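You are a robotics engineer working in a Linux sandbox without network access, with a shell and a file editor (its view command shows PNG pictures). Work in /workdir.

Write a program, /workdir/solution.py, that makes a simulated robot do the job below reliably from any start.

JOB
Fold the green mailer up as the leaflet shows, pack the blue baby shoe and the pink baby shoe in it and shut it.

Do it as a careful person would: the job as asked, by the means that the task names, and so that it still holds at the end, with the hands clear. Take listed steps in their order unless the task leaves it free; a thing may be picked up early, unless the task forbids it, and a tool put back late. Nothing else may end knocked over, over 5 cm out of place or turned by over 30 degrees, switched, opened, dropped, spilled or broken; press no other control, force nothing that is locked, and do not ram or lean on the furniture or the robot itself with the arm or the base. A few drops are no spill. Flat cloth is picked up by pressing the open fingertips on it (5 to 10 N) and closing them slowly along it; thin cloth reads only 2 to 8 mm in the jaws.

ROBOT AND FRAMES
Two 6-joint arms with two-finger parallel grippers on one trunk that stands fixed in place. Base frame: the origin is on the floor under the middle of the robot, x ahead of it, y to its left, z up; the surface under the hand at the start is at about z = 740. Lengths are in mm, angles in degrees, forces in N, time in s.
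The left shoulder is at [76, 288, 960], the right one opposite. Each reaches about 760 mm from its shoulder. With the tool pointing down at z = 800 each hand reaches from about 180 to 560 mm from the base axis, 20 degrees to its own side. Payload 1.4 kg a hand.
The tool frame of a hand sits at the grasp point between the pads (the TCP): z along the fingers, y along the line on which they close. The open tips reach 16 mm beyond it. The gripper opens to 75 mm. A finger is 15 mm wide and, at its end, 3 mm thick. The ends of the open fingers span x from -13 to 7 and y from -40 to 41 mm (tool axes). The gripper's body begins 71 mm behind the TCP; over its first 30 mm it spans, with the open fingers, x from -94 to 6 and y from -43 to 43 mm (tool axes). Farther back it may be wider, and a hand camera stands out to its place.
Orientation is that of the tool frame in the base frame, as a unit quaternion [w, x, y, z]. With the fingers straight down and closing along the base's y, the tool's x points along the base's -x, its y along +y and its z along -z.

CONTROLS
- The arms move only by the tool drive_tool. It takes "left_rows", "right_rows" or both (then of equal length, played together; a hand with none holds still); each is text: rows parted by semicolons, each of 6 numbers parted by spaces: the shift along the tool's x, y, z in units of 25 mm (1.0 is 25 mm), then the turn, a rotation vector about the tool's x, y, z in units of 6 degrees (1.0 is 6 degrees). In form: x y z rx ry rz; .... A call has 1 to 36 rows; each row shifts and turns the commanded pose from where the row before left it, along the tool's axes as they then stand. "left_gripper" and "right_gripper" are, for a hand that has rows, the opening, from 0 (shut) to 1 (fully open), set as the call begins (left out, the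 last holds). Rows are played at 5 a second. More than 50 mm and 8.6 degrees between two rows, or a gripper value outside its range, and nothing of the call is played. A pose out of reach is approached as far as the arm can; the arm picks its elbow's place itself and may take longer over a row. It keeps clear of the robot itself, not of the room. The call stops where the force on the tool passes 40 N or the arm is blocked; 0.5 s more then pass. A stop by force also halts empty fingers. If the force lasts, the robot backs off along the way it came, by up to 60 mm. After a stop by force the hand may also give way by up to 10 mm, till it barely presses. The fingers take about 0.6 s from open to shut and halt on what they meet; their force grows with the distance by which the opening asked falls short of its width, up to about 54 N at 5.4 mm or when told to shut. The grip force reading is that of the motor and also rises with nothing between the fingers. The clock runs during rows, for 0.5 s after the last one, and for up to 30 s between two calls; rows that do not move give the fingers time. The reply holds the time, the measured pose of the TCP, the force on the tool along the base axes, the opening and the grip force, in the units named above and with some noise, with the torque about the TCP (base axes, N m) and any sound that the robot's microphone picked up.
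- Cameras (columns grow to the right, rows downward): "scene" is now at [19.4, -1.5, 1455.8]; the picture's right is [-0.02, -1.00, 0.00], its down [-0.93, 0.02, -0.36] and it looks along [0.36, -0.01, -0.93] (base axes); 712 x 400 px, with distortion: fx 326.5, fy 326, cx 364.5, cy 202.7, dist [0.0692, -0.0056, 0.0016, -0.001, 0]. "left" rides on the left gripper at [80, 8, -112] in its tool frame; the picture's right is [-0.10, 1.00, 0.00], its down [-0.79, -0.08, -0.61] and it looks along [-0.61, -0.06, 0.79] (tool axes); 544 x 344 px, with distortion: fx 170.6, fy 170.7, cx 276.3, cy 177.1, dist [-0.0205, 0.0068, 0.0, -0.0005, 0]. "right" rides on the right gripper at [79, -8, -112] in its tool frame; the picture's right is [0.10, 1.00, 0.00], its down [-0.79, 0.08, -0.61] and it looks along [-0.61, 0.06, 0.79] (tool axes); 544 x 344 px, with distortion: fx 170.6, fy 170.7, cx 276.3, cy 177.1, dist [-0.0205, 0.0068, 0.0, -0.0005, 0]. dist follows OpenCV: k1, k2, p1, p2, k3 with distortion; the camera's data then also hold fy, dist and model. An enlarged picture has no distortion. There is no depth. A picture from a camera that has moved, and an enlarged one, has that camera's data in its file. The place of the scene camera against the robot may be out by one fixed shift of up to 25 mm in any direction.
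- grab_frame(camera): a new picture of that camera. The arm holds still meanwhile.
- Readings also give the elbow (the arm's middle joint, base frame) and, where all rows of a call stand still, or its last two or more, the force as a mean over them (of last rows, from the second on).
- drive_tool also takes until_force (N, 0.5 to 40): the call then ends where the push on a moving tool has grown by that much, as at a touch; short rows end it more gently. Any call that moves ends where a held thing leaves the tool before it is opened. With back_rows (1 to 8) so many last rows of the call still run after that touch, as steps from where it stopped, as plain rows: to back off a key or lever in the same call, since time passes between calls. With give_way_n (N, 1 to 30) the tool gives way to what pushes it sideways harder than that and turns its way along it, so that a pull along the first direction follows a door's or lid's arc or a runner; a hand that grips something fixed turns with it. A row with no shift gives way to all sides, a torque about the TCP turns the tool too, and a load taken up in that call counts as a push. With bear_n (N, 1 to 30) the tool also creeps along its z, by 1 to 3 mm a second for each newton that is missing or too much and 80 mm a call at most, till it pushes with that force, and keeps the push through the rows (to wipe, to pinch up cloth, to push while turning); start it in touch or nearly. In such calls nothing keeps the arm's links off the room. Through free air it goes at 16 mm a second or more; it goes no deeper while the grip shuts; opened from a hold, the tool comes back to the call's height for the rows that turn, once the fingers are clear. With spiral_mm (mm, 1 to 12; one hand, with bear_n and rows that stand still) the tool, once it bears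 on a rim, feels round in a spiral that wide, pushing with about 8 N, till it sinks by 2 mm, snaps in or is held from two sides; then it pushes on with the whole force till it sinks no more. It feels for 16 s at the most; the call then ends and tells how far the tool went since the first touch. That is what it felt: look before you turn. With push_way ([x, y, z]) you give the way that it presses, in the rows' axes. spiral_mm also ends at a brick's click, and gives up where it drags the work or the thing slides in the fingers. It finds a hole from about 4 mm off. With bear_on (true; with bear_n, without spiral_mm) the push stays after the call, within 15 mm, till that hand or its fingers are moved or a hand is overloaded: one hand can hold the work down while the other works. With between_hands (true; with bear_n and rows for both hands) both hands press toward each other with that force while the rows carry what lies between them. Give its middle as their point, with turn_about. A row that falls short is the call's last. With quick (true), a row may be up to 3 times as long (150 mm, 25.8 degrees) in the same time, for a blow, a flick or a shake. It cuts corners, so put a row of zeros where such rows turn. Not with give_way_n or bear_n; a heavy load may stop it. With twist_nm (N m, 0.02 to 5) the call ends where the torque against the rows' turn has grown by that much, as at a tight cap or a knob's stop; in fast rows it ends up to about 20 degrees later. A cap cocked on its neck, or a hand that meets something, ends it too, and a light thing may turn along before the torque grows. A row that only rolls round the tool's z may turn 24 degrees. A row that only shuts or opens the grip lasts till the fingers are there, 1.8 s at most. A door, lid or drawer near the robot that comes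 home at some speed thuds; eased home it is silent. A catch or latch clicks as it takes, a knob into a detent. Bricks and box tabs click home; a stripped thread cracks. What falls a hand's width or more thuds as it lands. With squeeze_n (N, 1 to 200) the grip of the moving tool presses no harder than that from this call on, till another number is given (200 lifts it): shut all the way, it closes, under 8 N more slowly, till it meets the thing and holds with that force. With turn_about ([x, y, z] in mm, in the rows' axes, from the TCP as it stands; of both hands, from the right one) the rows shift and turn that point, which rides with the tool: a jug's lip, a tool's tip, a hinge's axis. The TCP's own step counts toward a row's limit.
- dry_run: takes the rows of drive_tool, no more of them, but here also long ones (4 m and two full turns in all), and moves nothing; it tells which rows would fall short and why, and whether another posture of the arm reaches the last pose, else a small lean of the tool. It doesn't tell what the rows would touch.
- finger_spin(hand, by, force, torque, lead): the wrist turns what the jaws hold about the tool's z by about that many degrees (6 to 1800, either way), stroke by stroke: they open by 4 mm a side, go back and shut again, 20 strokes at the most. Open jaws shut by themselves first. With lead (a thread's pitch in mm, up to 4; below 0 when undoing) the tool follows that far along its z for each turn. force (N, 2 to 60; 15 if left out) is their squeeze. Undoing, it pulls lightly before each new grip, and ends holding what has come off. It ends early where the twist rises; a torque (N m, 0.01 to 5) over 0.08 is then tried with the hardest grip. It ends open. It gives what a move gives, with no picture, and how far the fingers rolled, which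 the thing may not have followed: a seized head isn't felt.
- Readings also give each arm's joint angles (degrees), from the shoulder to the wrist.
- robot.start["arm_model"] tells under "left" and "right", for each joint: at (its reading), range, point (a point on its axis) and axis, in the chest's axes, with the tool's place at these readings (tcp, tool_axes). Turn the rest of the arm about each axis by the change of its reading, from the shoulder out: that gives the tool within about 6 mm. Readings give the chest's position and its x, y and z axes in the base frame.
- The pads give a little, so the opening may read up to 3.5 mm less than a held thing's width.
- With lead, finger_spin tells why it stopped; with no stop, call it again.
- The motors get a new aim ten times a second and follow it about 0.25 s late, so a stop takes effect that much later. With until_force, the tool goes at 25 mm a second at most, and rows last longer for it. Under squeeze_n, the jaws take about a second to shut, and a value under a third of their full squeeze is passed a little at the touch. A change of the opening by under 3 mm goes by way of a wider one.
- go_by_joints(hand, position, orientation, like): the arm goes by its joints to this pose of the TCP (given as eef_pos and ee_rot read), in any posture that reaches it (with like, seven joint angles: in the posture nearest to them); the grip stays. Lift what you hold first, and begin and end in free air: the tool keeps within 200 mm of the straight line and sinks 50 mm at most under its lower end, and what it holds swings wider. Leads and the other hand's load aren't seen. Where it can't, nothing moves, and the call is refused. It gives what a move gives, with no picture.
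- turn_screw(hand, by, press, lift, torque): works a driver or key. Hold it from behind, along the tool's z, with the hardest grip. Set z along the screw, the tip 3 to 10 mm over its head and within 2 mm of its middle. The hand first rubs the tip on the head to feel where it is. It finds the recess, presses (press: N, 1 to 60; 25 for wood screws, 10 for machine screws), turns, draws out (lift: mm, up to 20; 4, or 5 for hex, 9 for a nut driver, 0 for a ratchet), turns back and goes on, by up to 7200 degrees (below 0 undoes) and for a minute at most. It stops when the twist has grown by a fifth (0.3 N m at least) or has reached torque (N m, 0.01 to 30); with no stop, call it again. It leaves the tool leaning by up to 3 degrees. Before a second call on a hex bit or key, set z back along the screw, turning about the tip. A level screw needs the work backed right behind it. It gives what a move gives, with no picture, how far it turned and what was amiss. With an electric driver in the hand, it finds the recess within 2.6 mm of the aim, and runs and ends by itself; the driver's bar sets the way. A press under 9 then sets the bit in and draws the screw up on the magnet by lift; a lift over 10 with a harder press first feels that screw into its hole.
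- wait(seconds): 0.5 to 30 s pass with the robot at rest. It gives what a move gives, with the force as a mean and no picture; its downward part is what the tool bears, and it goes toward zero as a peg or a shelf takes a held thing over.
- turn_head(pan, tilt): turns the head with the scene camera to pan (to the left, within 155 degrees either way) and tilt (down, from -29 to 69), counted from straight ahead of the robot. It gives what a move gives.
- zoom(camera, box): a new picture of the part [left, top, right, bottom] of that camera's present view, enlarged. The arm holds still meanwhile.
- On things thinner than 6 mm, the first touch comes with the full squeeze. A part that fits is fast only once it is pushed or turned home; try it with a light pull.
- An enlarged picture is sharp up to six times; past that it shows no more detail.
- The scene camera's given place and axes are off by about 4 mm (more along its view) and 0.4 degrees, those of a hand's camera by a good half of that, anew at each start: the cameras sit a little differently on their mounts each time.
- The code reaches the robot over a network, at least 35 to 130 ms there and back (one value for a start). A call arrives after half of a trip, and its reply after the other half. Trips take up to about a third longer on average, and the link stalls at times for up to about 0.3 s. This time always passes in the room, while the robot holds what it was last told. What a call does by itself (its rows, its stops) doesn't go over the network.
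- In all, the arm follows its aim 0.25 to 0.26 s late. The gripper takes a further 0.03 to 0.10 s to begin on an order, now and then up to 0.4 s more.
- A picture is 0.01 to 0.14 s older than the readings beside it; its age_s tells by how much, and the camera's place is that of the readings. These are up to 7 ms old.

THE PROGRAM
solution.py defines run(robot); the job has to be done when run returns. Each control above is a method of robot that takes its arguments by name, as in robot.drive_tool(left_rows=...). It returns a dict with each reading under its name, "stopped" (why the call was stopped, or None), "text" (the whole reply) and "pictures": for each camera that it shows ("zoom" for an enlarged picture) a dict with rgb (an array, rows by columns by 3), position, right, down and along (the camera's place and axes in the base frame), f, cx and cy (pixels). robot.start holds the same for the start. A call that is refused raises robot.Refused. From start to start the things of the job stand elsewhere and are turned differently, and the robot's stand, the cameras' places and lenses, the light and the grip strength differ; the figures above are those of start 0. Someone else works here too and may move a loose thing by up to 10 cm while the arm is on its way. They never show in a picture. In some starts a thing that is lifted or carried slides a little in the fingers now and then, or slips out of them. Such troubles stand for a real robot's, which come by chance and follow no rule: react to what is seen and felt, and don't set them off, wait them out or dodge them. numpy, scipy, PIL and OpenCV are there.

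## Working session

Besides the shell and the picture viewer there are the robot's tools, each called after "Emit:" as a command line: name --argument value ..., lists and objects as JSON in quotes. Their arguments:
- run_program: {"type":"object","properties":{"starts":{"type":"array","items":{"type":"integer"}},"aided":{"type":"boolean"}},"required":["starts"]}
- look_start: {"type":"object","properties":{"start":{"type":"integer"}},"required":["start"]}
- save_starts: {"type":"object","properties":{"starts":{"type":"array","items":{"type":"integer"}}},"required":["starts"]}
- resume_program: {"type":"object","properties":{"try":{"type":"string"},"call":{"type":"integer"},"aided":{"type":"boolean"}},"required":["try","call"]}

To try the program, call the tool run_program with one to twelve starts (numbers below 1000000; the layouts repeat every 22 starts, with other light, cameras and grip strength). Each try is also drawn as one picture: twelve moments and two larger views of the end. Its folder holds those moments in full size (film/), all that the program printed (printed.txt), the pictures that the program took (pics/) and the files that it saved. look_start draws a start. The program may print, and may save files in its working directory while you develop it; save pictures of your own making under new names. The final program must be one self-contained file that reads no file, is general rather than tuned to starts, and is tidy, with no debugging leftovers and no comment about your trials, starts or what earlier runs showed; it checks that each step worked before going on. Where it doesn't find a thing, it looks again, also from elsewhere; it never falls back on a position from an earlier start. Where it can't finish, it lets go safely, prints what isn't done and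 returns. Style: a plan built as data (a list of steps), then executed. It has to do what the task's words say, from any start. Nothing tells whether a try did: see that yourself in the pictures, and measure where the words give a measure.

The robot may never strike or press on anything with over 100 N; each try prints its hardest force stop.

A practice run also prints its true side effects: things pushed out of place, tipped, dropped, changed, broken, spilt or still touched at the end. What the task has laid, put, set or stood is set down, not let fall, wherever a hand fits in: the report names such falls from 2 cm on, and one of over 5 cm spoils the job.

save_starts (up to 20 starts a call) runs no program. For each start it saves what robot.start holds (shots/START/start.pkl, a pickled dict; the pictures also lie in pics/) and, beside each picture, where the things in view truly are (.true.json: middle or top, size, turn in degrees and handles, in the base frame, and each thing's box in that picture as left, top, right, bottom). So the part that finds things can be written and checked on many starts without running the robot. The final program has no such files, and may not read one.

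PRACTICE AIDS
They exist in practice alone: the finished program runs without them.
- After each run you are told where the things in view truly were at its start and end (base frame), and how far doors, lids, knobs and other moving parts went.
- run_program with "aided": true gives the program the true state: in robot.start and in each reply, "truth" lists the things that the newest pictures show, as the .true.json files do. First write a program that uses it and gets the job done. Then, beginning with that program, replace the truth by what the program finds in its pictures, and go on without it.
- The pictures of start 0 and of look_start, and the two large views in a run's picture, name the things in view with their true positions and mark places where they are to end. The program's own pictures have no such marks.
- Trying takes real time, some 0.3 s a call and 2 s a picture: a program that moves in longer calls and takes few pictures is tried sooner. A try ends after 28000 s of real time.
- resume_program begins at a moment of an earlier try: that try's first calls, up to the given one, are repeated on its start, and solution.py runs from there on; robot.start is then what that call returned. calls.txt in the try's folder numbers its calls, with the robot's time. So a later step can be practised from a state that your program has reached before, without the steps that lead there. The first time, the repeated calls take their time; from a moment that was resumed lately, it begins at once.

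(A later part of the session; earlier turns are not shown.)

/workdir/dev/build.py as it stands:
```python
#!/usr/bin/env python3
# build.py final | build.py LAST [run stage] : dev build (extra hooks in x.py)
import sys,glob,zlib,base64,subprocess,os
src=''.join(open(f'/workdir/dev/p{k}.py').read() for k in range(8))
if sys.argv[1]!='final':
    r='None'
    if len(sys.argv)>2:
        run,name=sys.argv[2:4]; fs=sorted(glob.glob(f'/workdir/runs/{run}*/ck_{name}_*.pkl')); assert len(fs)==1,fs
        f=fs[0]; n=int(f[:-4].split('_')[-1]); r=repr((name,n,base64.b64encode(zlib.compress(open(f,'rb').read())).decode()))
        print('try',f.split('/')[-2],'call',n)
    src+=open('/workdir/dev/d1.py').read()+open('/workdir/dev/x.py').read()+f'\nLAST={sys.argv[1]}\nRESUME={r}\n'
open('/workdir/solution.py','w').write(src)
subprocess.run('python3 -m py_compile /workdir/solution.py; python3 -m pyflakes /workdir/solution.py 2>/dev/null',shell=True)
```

View /workdir/pics/m.png

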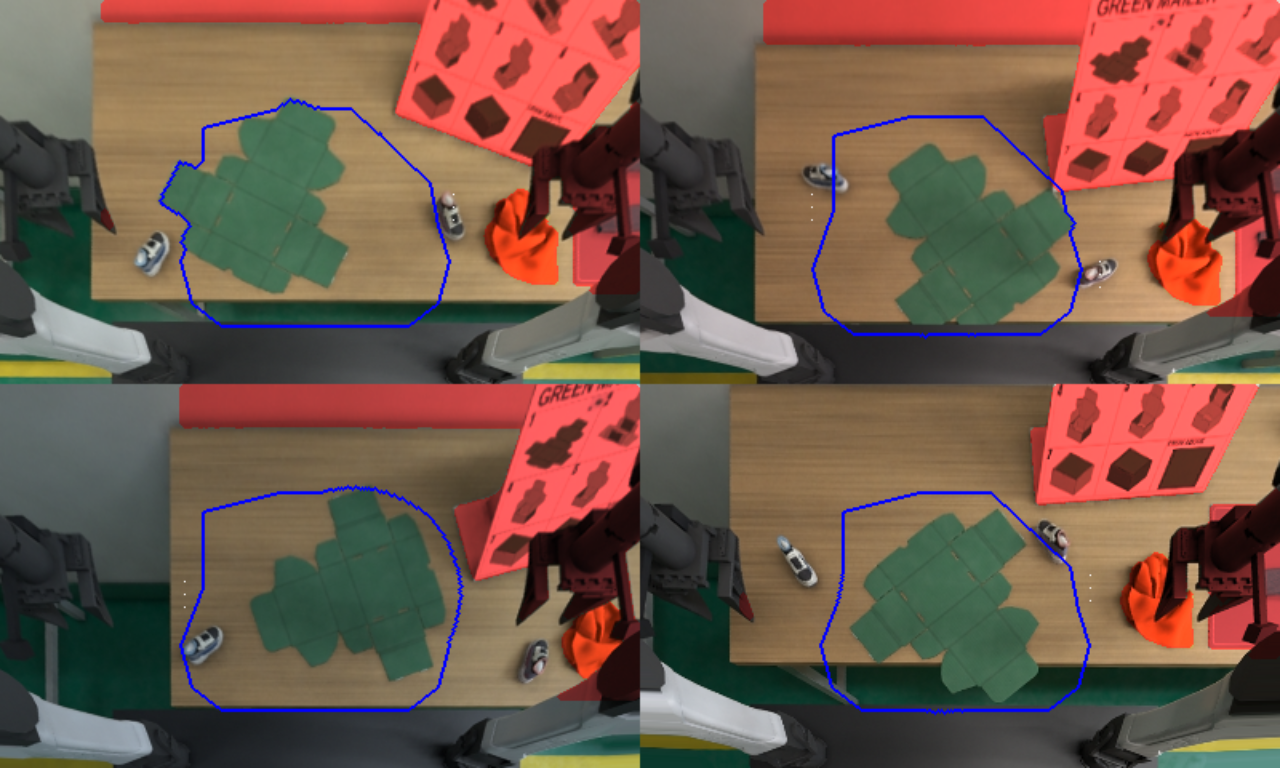

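Emit:
run_program --starts '[3,9,14,17]' --aided true

```text
start 3: the program ran to its end; ended at 503 s after 306 calls; force stops 0; side effects: none; picture: runs/062_start3/film.png
truly, at the start (base frame, mm): green mailer middle [488.0, -71.0, 741.0], turned 53.0 degrees; blue baby shoe middle [442.0, 264.0, 768.0], turned -112.0 degrees; green mailer inside top [484.0, -68.0, 743.0], turned 53.0 degrees; pink baby shoe middle [348.0, -352.0, 768.0], turned -164.0 degrees; green mailer lid middle [328.0, 49.0, 741.0], turned to -0.0 degrees (shut 90.0, open 0.0); green mailer tuck flap middle [252.0, 106.0, 741.0], turned to -0.0 degrees (shut 90.0, open 0.0); green mailer right lid wing middle [390.0, 133.0, 741.0], turned to 0.0 degrees (shut 90.0, open 0.0); green mailer back wall middle [407.0, -10.0, 741.0], turned to -0.0 degrees (shut 90.0, open 0.0); green mailer left lid wing middle [265.0, -35.0, 741.0], turned to 0.0 degrees (shut 90.0, open 0.0); green mailer right back ear middle [476.0, 80.0, 741.0], turned to 0.0 degrees (shut 90.0, open 0.0); green mailer left back ear middle [340.0, -102.0, 741.0], turned to 0.0 degrees (shut 90.0, open 0.0); green mailer left wall top middle [389.0, -203.0, 741.0], turned to 0.0 degrees (shut 90.0, open 0.0); green mailer left inner wall middle [365.0, -234.0, 741.0], turned to 0.0 degrees (shut 90.0, open 0.0); green mailer left outer wall middle [413.0, -171.0, 741.0], turned to 0.0 degrees (shut 90.0, open 0.0); green mailer right outer wall middle [562.0, 30.0, 741.0], turned to 0.0 degrees (shut 90.0, open 0.0); green mailer left front ear middle [499.0, -221.0, 741.0], turned to -0.0 degrees (shut 90.0, open 0.0)
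truly, at the end (base frame, mm): green mailer middle [391.0, 14.0, 741.0], turned -88.0 degrees; blue baby shoe middle [470.0, 364.0, 768.0], turned -179.0 degrees; green mailer inside top [395.0, 15.0, 743.0], turned -88.0 degrees; pink baby shoe middle [296.0, -383.0, 768.0], turned -146.0 degrees; yellow duster middle [405.0, -650.0, 757.0]; green mailer left inner wall middle [382.0, 218.0, 742.0], turned to 0.0 degrees (shut 90.0, open 0.0); green mailer left wall top middle [384.0, 179.0, 742.0], turned to 0.2 degrees (shut 90.0, open 0.0); green mailer right inner wall middle [399.0, -190.0, 742.0], turned to 0.0 degrees (shut 90.0, open 0.0); green mailer left front ear middle [287.0, 124.0, 742.0], turned to 0.1 degrees (shut 90.0, open 0.0); green mailer left outer wall middle [385.0, 139.0, 742.0], turned to 0.0 degrees (shut 90.0, open 0.0); green mailer right wall top middle [398.0, -150.0, 742.0], turned to 0.1 degrees (shut 90.0, open 0.0); green mailer right front ear middle [296.0, -104.0, 742.0], turned to 0.0 degrees (shut 90.0, open 0.0); green mailer right outer wall middle [396.0, -111.0, 741.0], turned to -0.0 degrees (shut 90.0, open 0.0); green mailer left back ear middle [485.0, 132.0, 742.0], turned to 0.2 degrees (shut 90.0, open 0.0)
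truly, parts that move: green mailer lid turns from 90 (shut) to 0 (open) degrees: -0 at the start, -0 to -0 on the way, -0 at the end; green mailer tuck flap turns from 90 (shut) to 0 (open) degrees: -0 at the start, -0 to 0.3 on the way, 0.3 at the end; green mailer right lid wing turns from 90 (shut) to 0 (open) degrees: 0 at the start, 0 to 0.5 on the way, 0.5 at the end; green mailer back wall turns from 90 (shut) to 0 (open) degrees: -0 at the start, -0 to -0 on the way, 0 at the end; green mailer left lid wing turns from 90 (shut) to 0 (open) degrees: 0 at the start, 0 to 0.3 on the way, 0.3 at the end; green mailer right back ear turns from 90 (shut) to 0 (open) degrees: 0 at the start, 0 to 0.5 on the way, 0.4 at the end; green mailer left back ear turns from 90 (shut) to 0 (open) degrees: 0 at the start, 0 to 0.3 on the way, 0.2 at the end; green mailer left wall top turns from 90 (shut) to 0 (open) degrees: 0 at the start, 0 to 0.3 on the way, 0.2 at the end
Trouble in the step 'set aside the shoes that are in the way': the fingers shut beside the pink shoe.
Trouble in the step 'slide the mailer to that place': the blank does not follow the fingers.
Trouble in the step 'slide the mailer to that place': the blank does not follow the fingers.
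Trouble in the step 'slide the mailer to that place': the blank does not follow the fingers.
gave up at 3

start 9: the program ran to its end; ended at 621 s after 381 calls; force stops 0; side effects: none; picture: runs/062_start9/film.png
truly, at the start (base frame, mm): green mailer middle [436.0, 136.0, 741.0], turned -122.0 degrees; blue baby shoe middle [297.0, 466.0, 768.0], turned -146.0 degrees; green mailer inside top [440.0, 134.0, 743.0], turned -122.0 degrees; pink baby shoe middle [372.0, -291.0, 768.0], turned 63.0 degrees; yellow duster middle [305.0, -550.0, 757.0]; green mailer front wall middle [351.0, 189.0, 741.0], turned to 0.0 degrees (shut 90.0, open 0.0); green mailer left front ear middle [412.0, 285.0, 741.0], turned to -0.0 degrees (shut 90.0, open 0.0); green mailer right front ear middle [292.0, 91.0, 741.0], turned to -0.0 degrees (shut 90.0, open 0.0); green mailer left outer wall middle [502.0, 243.0, 741.0], turned to 0.0 degrees (shut 90.0, open 0.0); green mailer left wall top middle [523.0, 277.0, 741.0], turned to 0.0 degrees (shut 90.0, open 0.0); green mailer right outer wall middle [371.0, 30.0, 741.0], turned to 0.0 degrees (shut 90.0, open 0.0); green mailer left inner wall middle [543.0, 310.0, 741.0], turned to 0.0 degrees (shut 90.0, open 0.0); green mailer right wall top middle [350.0, -4.0, 741.0], turned to 0.0 degrees (shut 90.0, open 0.0); green mailer back wall middle [522.0, 84.0, 741.0], turned to -0.0 degrees (shut 90.0, open 0.0); leaflet middle [636.0, -323.0, 873.0], turned -71.0 degrees; green mailer left back ear middle [581.0, 181.0, 741.0], turned to 0.0 degrees (shut 90.0, open 0.0)
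truly, at the end (base frame, mm): green mailer middle [403.0, 78.0, 742.0], turned -94.0 degrees; blue baby shoe middle [297.0, 466.0, 768.0], turned -146.0 degrees; green mailer inside top [407.0, 78.0, 743.0], turned -94.0 degrees; pink baby shoe middle [372.0, -307.0, 768.0], turned -1.0 degrees; yellow duster middle [305.0, -550.0, 757.0]; green mailer left inner wall middle [416.0, 282.0, 742.0], turned to 0.0 degrees (shut 90.0, open 0.0); green mailer left wall top middle [414.0, 243.0, 742.0], turned to -0.0 degrees (shut 90.0, open 0.0); green mailer left front ear middle [311.0, 198.0, 742.0], turned to 0.0 degrees (shut 90.0, open 0.0); green mailer left outer wall middle [411.0, 203.0, 742.0], turned to 0.0 degrees (shut 90.0, open 0.0); leaflet middle [648.0, -326.0, 873.0], turned -74.0 degrees; green mailer right inner wall middle [390.0, -125.0, 742.0], turned to 0.0 degrees (shut 90.0, open 0.0); green mailer right wall top middle [392.0, -86.0, 742.0], turned to 0.5 degrees (shut 90.0, open 0.0); green mailer left back ear middle [509.0, 185.0, 742.0], turned to 0.0 degrees (shut 90.0, open 0.0); green mailer front wall middle [303.0, 85.0, 742.0], turned to 0.1 degrees (shut 90.0, open 0.0)
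truly, parts that move: green mailer front wall turns from 90 (shut) to 0 (open) degrees: 0 at the start, 0 to 0.1 on the way, 0.1 at the end; green mailer left front ear turns from 90 (shut) to 0 (open) degrees: -0 at the start, -0 to -0 on the way, 0 at the end; green mailer right front ear turns from 90 (shut) to 0 (open) degrees: -0 at the start, -0 to -0 on the way, 0 at the end; green mailer left outer wall turns from 90 (shut) to 0 (open) degrees: 0 at the start, 0 to 0.1 on the way, 0 at the end; green mailer left wall top turns from 90 (shut) to 0 (open) degrees: 0 at the start, 0 to 0 on the way, -0 at the end; green mailer right outer wall turns from 90 (shut) to 0 (open) degrees: 0 at the start, -0.1 to 0 on the way, -0 at the end; green mailer left inner wall turns from 90 (shut) to 0 (open) degrees: 0 at the start, 0 to 0 on the way, 0 at the end; green mailer right wall top turns from 90 (shut) to 0 (open) degrees: 0 at the start, -0.3 to 0.5 on the way, 0.5 at the end
Trouble in the step 'slide the mailer to that place': the blank does not follow the fingers.
Trouble in the step 'slide the mailer to that place': the blank does not follow the fingers.
Trouble in the step 'slide the mailer to that place': the blank does not follow the fingers.
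Trouble in the step 'slide the mailer to that place': the blank does not follow the fingers.
gave up at 3

start 14: the program ran to its end; ended at 134 s after 100 calls; force stops 0; side effects: none; picture: runs/062_start14/film.png
truly, at the start (base frame, mm): green mailer middle [502.0, -160.0, 741.0], turned 19.0 degrees; blue baby shoe middle [343.0, 278.0, 768.0], turned -44.0 degrees; green mailer inside top [500.0, -156.0, 743.0], turned 19.0 degrees; pink baby shoe middle [305.0, -538.0, 768.0], turned -23.0 degrees; yellow duster middle [355.0, -700.0, 757.0]; green mailer left lid wing middle [337.0, -6.0, 741.0], turned to 0.0 degrees (shut 90.0, open 0.0); green mailer left back ear middle [362.0, -104.0, 741.0], turned to 0.0 degrees (shut 90.0, open 0.0); green mailer lid middle [436.0, 28.0, 741.0], turned to -0.0 degrees (shut 90.0, open 0.0); green mailer tuck flap middle [405.0, 118.0, 741.0], turned to -0.0 degrees (shut 90.0, open 0.0); green mailer back wall middle [469.0, -65.0, 741.0], turned to -0.0 degrees (shut 90.0, open 0.0); green mailer left wall top middle [346.0, -214.0, 741.0], turned to 0.0 degrees (shut 90.0, open 0.0); green mailer left inner wall middle [309.0, -227.0, 741.0], turned to 0.0 degrees (shut 90.0, open 0.0); green mailer left outer wall middle [384.0, -201.0, 741.0], turned to 0.0 degrees (shut 90.0, open 0.0); green mailer right lid wing middle [535.0, 63.0, 741.0], turned to 0.0 degrees (shut 90.0, open 0.0); green mailer right back ear middle [577.0, -29.0, 741.0], turned to 0.0 degrees (shut 90.0, open 0.0); green mailer left front ear middle [427.0, -291.0, 741.0], turned to -0.0 degrees (shut 90.0, open 0.0)
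truly, at the end (base frame, mm): green mailer middle [502.0, -160.0, 741.0], turned 19.0 degrees; blue baby shoe middle [493.0, 337.0, 768.0], turned -1.0 degrees; green mailer inside top [500.0, -156.0, 743.0], turned 19.0 degrees; pink baby shoe middle [305.0, -538.0, 768.0], turned -23.0 degrees; green mailer tuck flap middle [405.0, 118.0, 741.0], turned to -0.0 degrees (shut 90.0, open 0.0); green mailer right lid wing middle [535.0, 63.0, 741.0], turned to 0.0 degrees (shut 90.0, open 0.0); green mailer left front ear middle [427.0, -291.0, 741.0], turned to -0.0 degrees (shut 90.0, open 0.0); green mailer left inner wall middle [309.0, -227.0, 741.0], turned to 0.0 degrees (shut 90.0, open 0.0); yellow duster middle [355.0, -700.0, 757.0]; green mailer lid middle [436.0, 28.0, 741.0], turned to -0.0 degrees (shut 90.0, open 0.0); green mailer left wall top middle [346.0, -214.0, 741.0], turned to 0.0 degrees (shut 90.0, open 0.0); green mailer left outer wall middle [384.0, -201.0, 741.0], turned to 0.0 degrees (shut 90.0, open 0.0); green mailer left lid wing middle [337.0, -6.0, 741.0], turned to 0.0 degrees (shut 90.0, open 0.0); green mailer right back ear middle [577.0, -29.0, 741.0], turned to 0.0 degrees (shut 90.0, open 0.0); green mailer front wall middle [534.0, -255.0, 741.0], turned to 0.0 degrees (shut 90.0, open 0.0); leaflet middle [655.0, -570.0, 873.0], turned -75.0 degrees
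truly, parts that move: green mailer left lid wing turns from 90 (shut) to 0 (open) degrees: 0 at the start, 0 to 0 on the way, 0 at the end; green mailer left back ear turns from 90 (shut) to 0 (open) degrees: 0 at the start, 0 to 0 on the way, 0 at the end; green mailer lid turns from 90 (shut) to 0 (open) degrees: -0 at the start, -0 to -0 on the way, -0 at the end; green mailer tuck flap turns from 90 (shut) to 0 (open) degrees: -0 at the start, -0 to -0 on the way, -0 at the end; green mailer back wall turns from 90 (shut) to 0 (open) degrees: -0 at the start, -0 to -0 on the way, -0 at the end; green mailer left wall top turns from 90 (shut) to 0 (open) degrees: 0 at the start, 0 to 0 on the way, 0 at the end; green mailer left inner wall turns from 90 (shut) to 0 (open) degrees: 0 at the start, 0 to 0 on the way, 0 at the end; green mailer left outer wall turns from 90 (shut) to 0 (open) degrees: 0 at the start, 0 to 0 on the way, 0 at the end
Trouble in the step 'set aside the shoes that are in the way': the left hand cannot reach [488. 336. 874.].
Trouble in the step 'set aside the shoes that are in the way': the left hand cannot reach [488. 336. 878.].
Trouble in the step 'set aside the shoes that are in the way': the left hand cannot reach [488. 336. 878.].
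Trouble in the step 'set aside the shoes that are in the way': the left hand cannot reach [488. 336. 878.].
gave up at 3

start 17: the program ran to its end; ended at 461 s after 254 calls; force stops 0; side effects: shoe mailer is still touched; picture: runs/062_start17/film.png
truly, at the start (base frame, mm): green mailer middle [486.0, 44.0, 741.0], turned 129.0 degrees; blue baby shoe middle [528.0, 386.0, 768.0], turned -147.0 degrees; green mailer inside top [483.0, 41.0, 743.0], turned 129.0 degrees; pink baby shoe middle [592.0, -239.0, 768.0], turned 32.0 degrees; yellow duster middle [455.0, -500.0, 757.0]; green mailer tuck flap middle [257.0, -141.0, 741.0], turned to -0.0 degrees (shut 90.0, open 0.0); green mailer left lid wing middle [397.0, -163.0, 741.0], turned to 0.0 degrees (shut 90.0, open 0.0); green mailer right inner wall middle [358.0, 203.0, 741.0], turned to 0.0 degrees (shut 90.0, open 0.0); green mailer right wall top middle [383.0, 172.0, 741.0], turned to 0.0 degrees (shut 90.0, open 0.0); green mailer lid middle [331.0, -82.0, 741.0], turned to -0.0 degrees (shut 90.0, open 0.0); green mailer left back ear middle [481.0, -107.0, 741.0], turned to 0.0 degrees (shut 90.0, open 0.0); green mailer right outer wall middle [408.0, 141.0, 741.0], turned to 0.0 degrees (shut 90.0, open 0.0)
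truly, at the end (base frame, mm): green mailer middle [401.0, 12.0, 741.0], turned -92.0 degrees; blue baby shoe middle [500.0, 371.0, 768.0], turned -179.0 degrees; green mailer inside top [405.0, 12.0, 743.0], turned -92.0 degrees; pink baby shoe middle [498.0, -341.0, 768.0], turned 1.0 degrees; green mailer back wall middle [502.0, 9.0, 741.0], turned to 0.0 degrees (shut 90.0, open 0.0); green mailer left back ear middle [504.0, 123.0, 742.0], turned to 0.3 degrees (shut 90.0, open 0.0); green mailer left outer wall middle [405.0, 137.0, 741.0], turned to 0.0 degrees (shut 90.0, open 0.0); green mailer left wall top middle [406.0, 177.0, 742.0], turned to -0.1 degrees (shut 90.0, open 0.0); green mailer front wall middle [306.0, 15.0, 759.0], turned to 28.5 degrees (shut 90.0, open 0.0); green mailer left inner wall middle [407.0, 215.0, 750.0], turned to 13.2 degrees (shut 90.0, open 0.0); green mailer right back ear middle [497.0, -105.0, 742.0], turned to 0.2 degrees (shut 90.0, open 0.0); green mailer lid middle [601.0, 6.0, 742.0], turned to -0.0 degrees (shut 90.0, open 0.0); green mailer left front ear middle [310.0, 128.0, 758.0], turned to 0.0 degrees (shut 90.0, open 0.0); green mailer right outer wall middle [398.0, -113.0, 742.0], turned to 0.0 degrees (shut 90.0, open 0.0); green mailer left lid wing middle [604.0, 110.0, 749.0], turned to 15.3 degrees (shut 90.0, open 0.0); green mailer right front ear middle [303.0, -99.0, 758.0], turned to 0.2 degrees (shut 90.0, open 0.0)
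truly, parts that move: green mailer tuck flap turns from 90 (shut) to 0 (open) degrees: -0 at the start, -0 to 0.3 on the way, 0.2 at the end; green mailer left lid wing turns from 90 (shut) to 0 (open) degrees: 0 at the start, 0 to 39.9 on the way, 15.3 at the end; green mailer right inner wall turns from 90 (shut) to 0 (open) degrees: 0 at the start, -0.3 to 39.5 on the way, 15 at the end; green mailer right wall top turns from 90 (shut) to 0 (open) degrees: 0 at the start, 0 to 12.7 on the way, -0 at the end; green mailer lid turns from 90 (shut) to 0 (open) degrees: -0 at the start, -0 to 0.1 on the way, -0 at the end; green mailer left back ear turns from 90 (shut) to 0 (open) degrees: 0 at the start, 0 to 0.3 on the way, 0.3 at the end; green mailer right outer wall turns from 90 (shut) to 0 (open) degrees: 0 at the start, 0 to 0 on the way, 0 at the end; green mailer right front ear turns from 90 (shut) to 0 (open) degrees: -0 at the start, -0 to 0.3 on the way, 0.2 at the end
Trouble in the step 'slide the mailer to that place': the blank does not follow the fingers.
```

```bash
cd /workdir/runs; for n in 3 9; do echo == $n; grep -v "^    " 062_start$n/log.txt | cut -c1-220 | head -30; done; for n in 14 17; do echo == $n; cut -c1-220 062_start$n/log.txt | head -60;  done
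```

```text
== 3
find the mailer [4 4s] 487,-68,53 d(-1,3,-0)
  errors [-0.6  0.5  1.2 -0.8 -0.2 -0.2  8.9 13.1 -1.3 -0.4 -0.7 -3.8 -5.7 -0.5  1.5 -7.1  0.  -0.4 -0. ] misfit [0.6 0.6 0.7 0.6 0.8 0.7 1.3 1.  0.7]
learn the right arm's errors [25 42s] 487,-68,53 d(-1,3,-0)
  errors [ 0.5 -0.7  0.9 -1.8  1.7  0.1  2.  -1.  -2.2  0.2  0.1 -2.5 -3.7  2.1  0.4 -8.7 -0.1 -0.1 -0. ] misfit [1.  0.8 0.8 1.  0.6 0.6 0.8 0.7]
learn the left arm's errors [46 78s] 487,-68,53 d(-1,3,-0)
  front 242.0 left 420.0 route [[436.0, -28.0, 53.0], [436.0, -28.0, 53.0], [436.0, -28.0, -90.0], [460.0, 16.0, -90.0]] gap 96 [('pink', [343.0, -345.0], 199), ('blue', [443.0, 264.0], 251)]
find the shoes and a place to work [49 78s] 487,-68,53 d(-1,3,-0)
  FAILED set aside the shoes that are in the way :: the fingers shut beside the pink shoe ['clear_way:1131', 'g:1653'] [57 96s] 487,-68,53 d(-1,3,-0)
  front 242.0 left 420.0 route [[436.0, -28.0, 53.0], [436.0, -28.0, 53.0], [436.0, -28.0, -90.0], [460.0, 16.0, -90.0]] gap 96 [('pink', [294.0, -376.0], 216), ('blue', [443.0, 264.0], 251)]
find the shoes and a place to work [68 103s] 487,-68,53 d(-1,3,-0)
  picked [441.2 259.4 740. ] 249 [442.0, 264.0, 768.0]
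  set down [464. 368. 848.]
set aside the shoes that are in th [84 136s] 487,-68,53 d(-1,3,-0)
  stroke [435.6 -28.4   5.3] [439.3 -14.6  22.1]
  stroke [438.1 -19.2 -15.2] [442.  -11.1  -1.1]
  stroke [438.8 -19.8 -45.5] [447.   -1.9 -28.6]
  stroke [441.3 -15.2 -59.3] [445.2  -0.1 -45.4]
  stroke [435.6 -28.4 -90. ] [439.9  -1.7 -67.2]
  stroke [435.6 -28.4 -90. ] [435.   -6.1 -74.6]
  stroke [435.6 -28.4 -90. ] [432.7  -8.7 -76.5]
  stroke [435.6 -28.4 -90. ] [431.3 -10.2 -77.5]
  FAILED slide the mailer to that place :: the blank does not follow the fingers [] [141 240s] 368,-24,-77 d(1,4,-0)
  front 242.0 left 420.0 route [[431.0, -10.0, -77.0], [431.0, -10.0, -77.0], [431.0, -10.0, -90.0], [460.0, 16.0, -90.0]] gap 164 [('pink', [293.0, -376.0], 216), ('blue', [471.0, 364.0], 183)]
find the shoes and a place to work [150 246s] 368,-24,-77 d(1,4,-0)
set aside the shoes that are in th [150 246s] 368,-24,-77 d(1,4,-0)
  stroke [431.4 -10.2 -90. ] [432.2  -3.2 -83.5]
  stroke [431.4 -10.2 -90. ] [431.   -3.1 -84. ]
  stroke [460.5  16.1 -90. ] [439.6  19.  -81.9]
  stroke [460.5  16.1 -90. ] [453.9  20.4 -85.5]
  stroke [460.5  16.1 -90. ] [455.9  20.7 -87. ]
== 9
find the mailer [4 3s] 417,126,-121 d(-19,-10,1)
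  errors [-0.  -1.   1.9  3.1 -0.4 -1.5  9.  -3.5 -1.8 -0.5  0.5 -4.6 -3.8 -1.8  0.4 -3.6 -0.2 -0.  -0. ] misfit [1.1 1.1 1.  1.  1.  0.7 1.  0.7]
learn the right arm's errors [25 41s] 417,126,-121 d(-19,-10,1)
  errors [ -0.2  -0.4   1.5   2.2   1.   -2.6   2.5 -21.9  -4.9   0.4  -0.2  -2.4  -6.7   3.2   2.1  -7.9  -0.2  -0.4  -0. ] misfit [0.8 0.8 1.  1.  1.  0.8 1.1 1.1 0.8]
learn the left arm's errors [46 78s] 417,126,-121 d(-19,-10,1)
  front 166.0 left 504.0 route [[472.0, 93.0, -121.0], [472.0, 93.0, -121.0], [472.0, 93.0, -90.0], [441.0, 67.0, -90.0]] gap 16 [('pink', [354.0, -294.0], 423), ('blue', [278.0, 451.0], 40)]
find the shoes and a place to work [49 78s] 417,126,-121 d(-19,-10,1)
  picked [ 354.7 -298.3  740. ] 65 [372.0, -291.0, 768.0]
  set down [ 352. -312.  848.]
set aside the shoes that are in th [65 108s] 417,126,-121 d(-19,-10,1)
  stroke [472.5  92.6 -90. ] [ 482.9   74.6 -104. ]
  stroke [472.5  92.6 -90. ] [ 481.4   74.9 -100.9]
  stroke [472.5  92.6 -90. ] [480.1  75.2 -99.7]
  stroke [472.5  92.6 -90. ] [480.1  75.5 -99.4]
  stroke [472.5  92.6 -90. ] [479.2  76.1 -99.1]
  stroke [472.5  92.6 -90. ] [479.2  76.4 -98.8]
  stroke [472.5  92.6 -90. ] [479.   76.7 -98.5]
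  stroke [472.5  92.6 -90. ] [478.6  77.1 -98.3]
  FAILED slide the mailer to that place :: the blank does not follow the fingers [] [128 217s] 414,87,-98 d(-20,-9,1)
  front 166.0 left 504.0 route [[478.0, 77.0, -98.0], [441.0, 67.0, -98.0], [441.0, 67.0, -90.0], [441.0, 67.0, -90.0]] gap 30 [('pink', [355.0, -311.0], 0), ('blue', [277.0, 449.0], 39)]
find the shoes and a place to work [137 223s] 414,87,-98 d(-20,-9,1)
set aside the shoes that are in th [137 223s] 414,87,-98 d(-20,-9,1)
  stroke [440.8  67.3 -98.3] [453.   67.1 -99.9]
  stroke [440.8  67.3 -90. ] [449.1  61.1 -96.1]
  stroke [440.8  67.3 -90. ] [448.3  61.  -95.5]
  stroke [440.8  67.3 -90. ] [447.4  61.  -95.2]
  stroke [440.8  67.3 -90. ] [447.1  61.  -95. ]
  stroke [440.8  67.3 -90. ] [447.1  61.2 -94.9]
  stroke [440.8  67.3 -90. ] [447.1  61.2 -94.9]
  stroke [440.8  67.3 -90. ] [447.4  61.3 -94.7]
== 14
find the mailer [4 4s] 495,-153,19 d(-7,7,0)
  errors [ 0.4  0.2  1.4  1.9  1.4  0.3 15.5 14.  -2.9 -0.2 -0.5 -3.6 -5.4  0.1  0.6 -6.8 -0.1 -0.1 -0. ] misfit [0.9 0.8 0.9 0.8 0.8 0.6 1.1 1.1 0.7]
learn the right arm's errors [25 44s] 495,-153,19 d(-7,7,0)
  errors [  0.2  -0.5   1.6  -6.    0.8   2.9 -14.5  -0.8   1.9   0.5  -0.   -5.3  -6.2  -2.    0.2  -4.9  -0.    0.1  -0. ] misfit [1.  0.8 0.7 0.8 0.9 0.7 1.4 0.9 0.7]
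learn the left arm's errors [46 83s] 495,-153,19 d(-7,7,0)
  front 190.0 left 368.0 route [[474.0, -92.0, 19.0], [474.0, -92.0, 19.0], [474.0, -92.0, -90.0], [456.0, 17.0, -90.0]] gap 27 [('blue', [337.0, 277.0], 317), ('pink', [300.0, -523.0], 339)]
find the shoes and a place to work [49 83s] 495,-153,19 d(-7,7,0)
  picked [337.8 280.8 740. ] 316 [343.0, 278.0, 768.0]
    [57]  l aim [270.8 -52.2  33. ] err [-0.3  1.1 -3.8] F [-0.2 -0.6 -2.5] w34
  set down [488. 336. 848.]
  FAILED set aside the shoes that are in the way :: the left hand cannot reach [488. 336. 874.] ['clear_way:1134', 'set_aside:1398', 'park:1014', 'follow:403'] [64 110s] 495,-153,19 d(-7,7,0)
    [64]  l aim [326.  98. 108.] err [ 1.8  2.6 -5.7] F [-1.2  1.  -0.4] w43
    [64]  r aim [ 428.2 -123.9  202.7] err [ 0.6  0.9 -0.1] F [-0.1  0.2  0.2] w75
    peek  [65 110s] 495,-153,19 d(-7,7,0)
  front 190.0 left 368.0 route [[474.0, -92.0, 19.0], [474.0, -92.0, 19.0], [474.0, -92.0, -90.0], [456.0, 17.0, -90.0]] gap 25 [('pink', [300.0, -523.0], 338), ('blue', [484.0, 334.0], 1)]
find the shoes and a place to work [73 113s] 495,-153,19 d(-7,7,0)
  FAILED set aside the shoes that are in the way :: the left hand cannot reach [488. 336. 878.] ['clear_way:1131', 'g:1653', 'pick_up:1354', 'park:1014', 'follow:403'] [73 113s] 495,-153,19 d(-7,7,0)
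    [73]  l aim [326.  98. 115.] err [ 1.4  0.1 -3.6] F [ 0.1  0.9 -1.7] w43
    [73]  r aim [ 450. -120.  210.] err [ 0.5 -2.   0.8] F [-1.1 -1.1 -1.2] w75
    peek  [74 113s] 495,-153,19 d(-7,7,0)
  front 190.0 left 368.0 route [[474.0, -92.0, 19.0], [474.0, -92.0, 19.0], [474.0, -92.0, -90.0], [456.0, 17.0, -90.0]] gap 27 [('pink', [300.0, -523.0], 338), ('blue', [484.0, 334.0], 1)]
find the shoes and a place to work [82 119s] 495,-153,19 d(-7,7,0)
  FAILED set aside the shoes that are in the way :: the left hand cannot reach [488. 336. 878.] ['clear_way:1131', 'g:1653', 'pick_up:1354', 'park:1014', 'follow:403'] [82 119s] 495,-153,19 d(-7,7,0)
    [82]  l aim [326.  98. 115.] err [ 1.3  0.3 -3. ] F [-0.6  0.4 -1. ] w43
    [82]  r aim [ 450. -120.  210.] err [ 0.6 -1.6  1. ] F [-0.9  0.1  0.3] w75
    peek  [83 119s] 495,-153,19 d(-7,7,0)
  front 190.0 left 368.0 route [[474.0, -92.0, 19.0], [474.0, -92.0, 19.0], [474.0, -92.0, -90.0], [456.0, 17.0, -90.0]] gap 27 [('pink', [300.0, -523.0], 338), ('blue', [485.0, 334.0], 1)]
find the shoes and a place to work [91 124s] 495,-153,19 d(-7,7,0)
  FAILED set aside the shoes that are in the way :: the left hand cannot reach [488. 336. 878.] ['clear_way:1131', 'g:1653', 'pick_up:1354', 'park:1014', 'follow:403'] [91 124s] 495,-153,19 d(-7,7,0)
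    [91]  l aim [326.  98. 115.] err [ 1.3  0.4 -2.6] F [0.7 0.5 0.6] w43
    [91]  r aim [ 450. -120.  210.] err [ 0.7 -1.4  1.1] F [-1.5 -0.9 -0.2] w75
    peek  [92 124s] 495,-153,19 d(-7,7,0)
== 17
find the mailer [4 2s] 490,53,129 d(4,9,-0)
  errors [-0.5 -0.8  2.  -1.5 -0.6 -0.1 12.3 16.9 -1.5 -0.4 -0.2 -5.4 -5.1  1.  -0.  -2.5 -0.1 -0.1 -0. ] misfit [0.8 1.  1.  0.7 0.7 0.8 1.3 1.  0.7]
learn the right arm's errors [25 43s] 490,53,129 d(4,9,-0)
  errors [-0.1 -0.2  1.4  0.6 -1.3 -1.4 21.2  4.2 -2.2  0.3 -0.4 -5.5 -6.  -2.7  1.8 -6.3 -0.1 -0.2 -0. ] misfit [0.7 0.7 0.7 0.9 0.8 0.7 1.5 1.2 1. ]
learn the left arm's errors [46 81s] 490,53,129 d(4,9,-0)
  front 294.0 left 572.0 route [[439.0, 12.0, -231.0], [440.0, 40.0, -231.0], [440.0, 40.0, -90.0], [472.0, 21.0, -90.0]] gap 88 [('pink', [589.0, -225.0], 30), ('blue', [533.0, 391.0], 33)]
find the shoes and a place to work [49 81s] 490,53,129 d(4,9,-0)
  picked [ 592.6 -227.8  740. ] 33 [592.0, -239.0, 768.0]
    [57]  r aim [237.8 202.6  33. ] err [-0.3  1.8 -6.9] F [-0.4  1.4 -1.8] w35
  set down [ 469.7 -314.9  843.4]
  picked [532.  384.8 740. ] 214 [528.0, 386.0, 768.0]
    [73]  l aim [374.8 142.   33. ] err [ 1.1  2.3 -6. ] F [ 0.1  0.5 -1.7] w35
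  set down [488.8 374.4 846.6]
set aside the shoes that are in th [81 144s] 490,53,129 d(4,9,-0)
  stroke [440.   40.  128.8] [439.2  35.  127.9]
  stroke [439.5  36.6 175.3] [444.8  23.2 161.5]
  stroke [443.2  28.8 197.6] [447.5  17.9 187.3]
  stroke [443.8  29.  228.6] [450.4  13.1 214.5]
  stroke [445.2  26.5 242.2] [449.4  11.  228.9]
  stroke [440.  40. 270.] [445.3  16.4 250.4]
  stroke [440.  40. 270.] [443.1  20.9 257.4]
  stroke [440.  40. 270.] [441.3  22.7 258.7]
  stroke [440.  40. 270.] [440.2  25.4 260.3]
  FAILED slide the mailer to that place :: the blank does not follow the fingers [] [149 268s] 376,36,260 d(4,9,-1)
    [149]  l aim [199.7 -40.4 125. ] err [ 3.2  0.2 -1.4] F [-1.4 -2.8 -0.7] w0
    [149]  r aim [253.7  37.2 125. ] err [ 1.7  1.8 -1.3] F [-0.1 -1.5  0.2] w0
    peek  [150 268s] 376,36,260 d(4,9,-1)
  front 294.0 left 572.0 route [[440.0, 25.0, -100.0], [440.0, 25.0, -100.0], [440.0, 25.0, -90.0], [472.0, 21.0, -90.0]] gap 102 [('blue', [503.0, 374.0], 180), ('pink', [499.0, -325.0], 3)]
find the shoes and a place to work [158 275s] 376,36,260 d(4,9,-1)
set aside the shoes that are in th [158 275s] 376,36,260 d(4,9,-1)
  stroke [440.3  25.4 270. ] [441.3  19.3 265.2]
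  stroke [471.7  20.6 270. ] [465.7  17.9 268.3]
  stroke [471.7  20.6 270. ] [468.3  18.2 268.6]
slide the mailer to that place [179 316s] 403,20,269 d(4,10,-0)
lift the edge of the right inner f [198 348s] 403,20,269 d(4,10,-0) Rinn=15/15
lift the edge of the left inner fl [216 384s] 404,20,269 d(4,10,-0) Linn=13/13
lift the edge of the left wing fla [235 421s] 405,20,269 d(4,9,-0) Lwin=15/15
lift the edge of the front flap [254 460s] 405,21,268 d(4,9,0) fro=29/28
```

```bash
cd /workdir/dev; wc -l p?.py d1.py x.py build.py fake.py
```

```text
   82 p0.py
  138 p1.py
  268 p2.py
  179 p3.py
   75 p4.py
  196 p5.py
  556 p6.py
  105 p7.py
   84 d1.py
    1 x.py
   13 build.py
   42 fake.py
 1739 total
```

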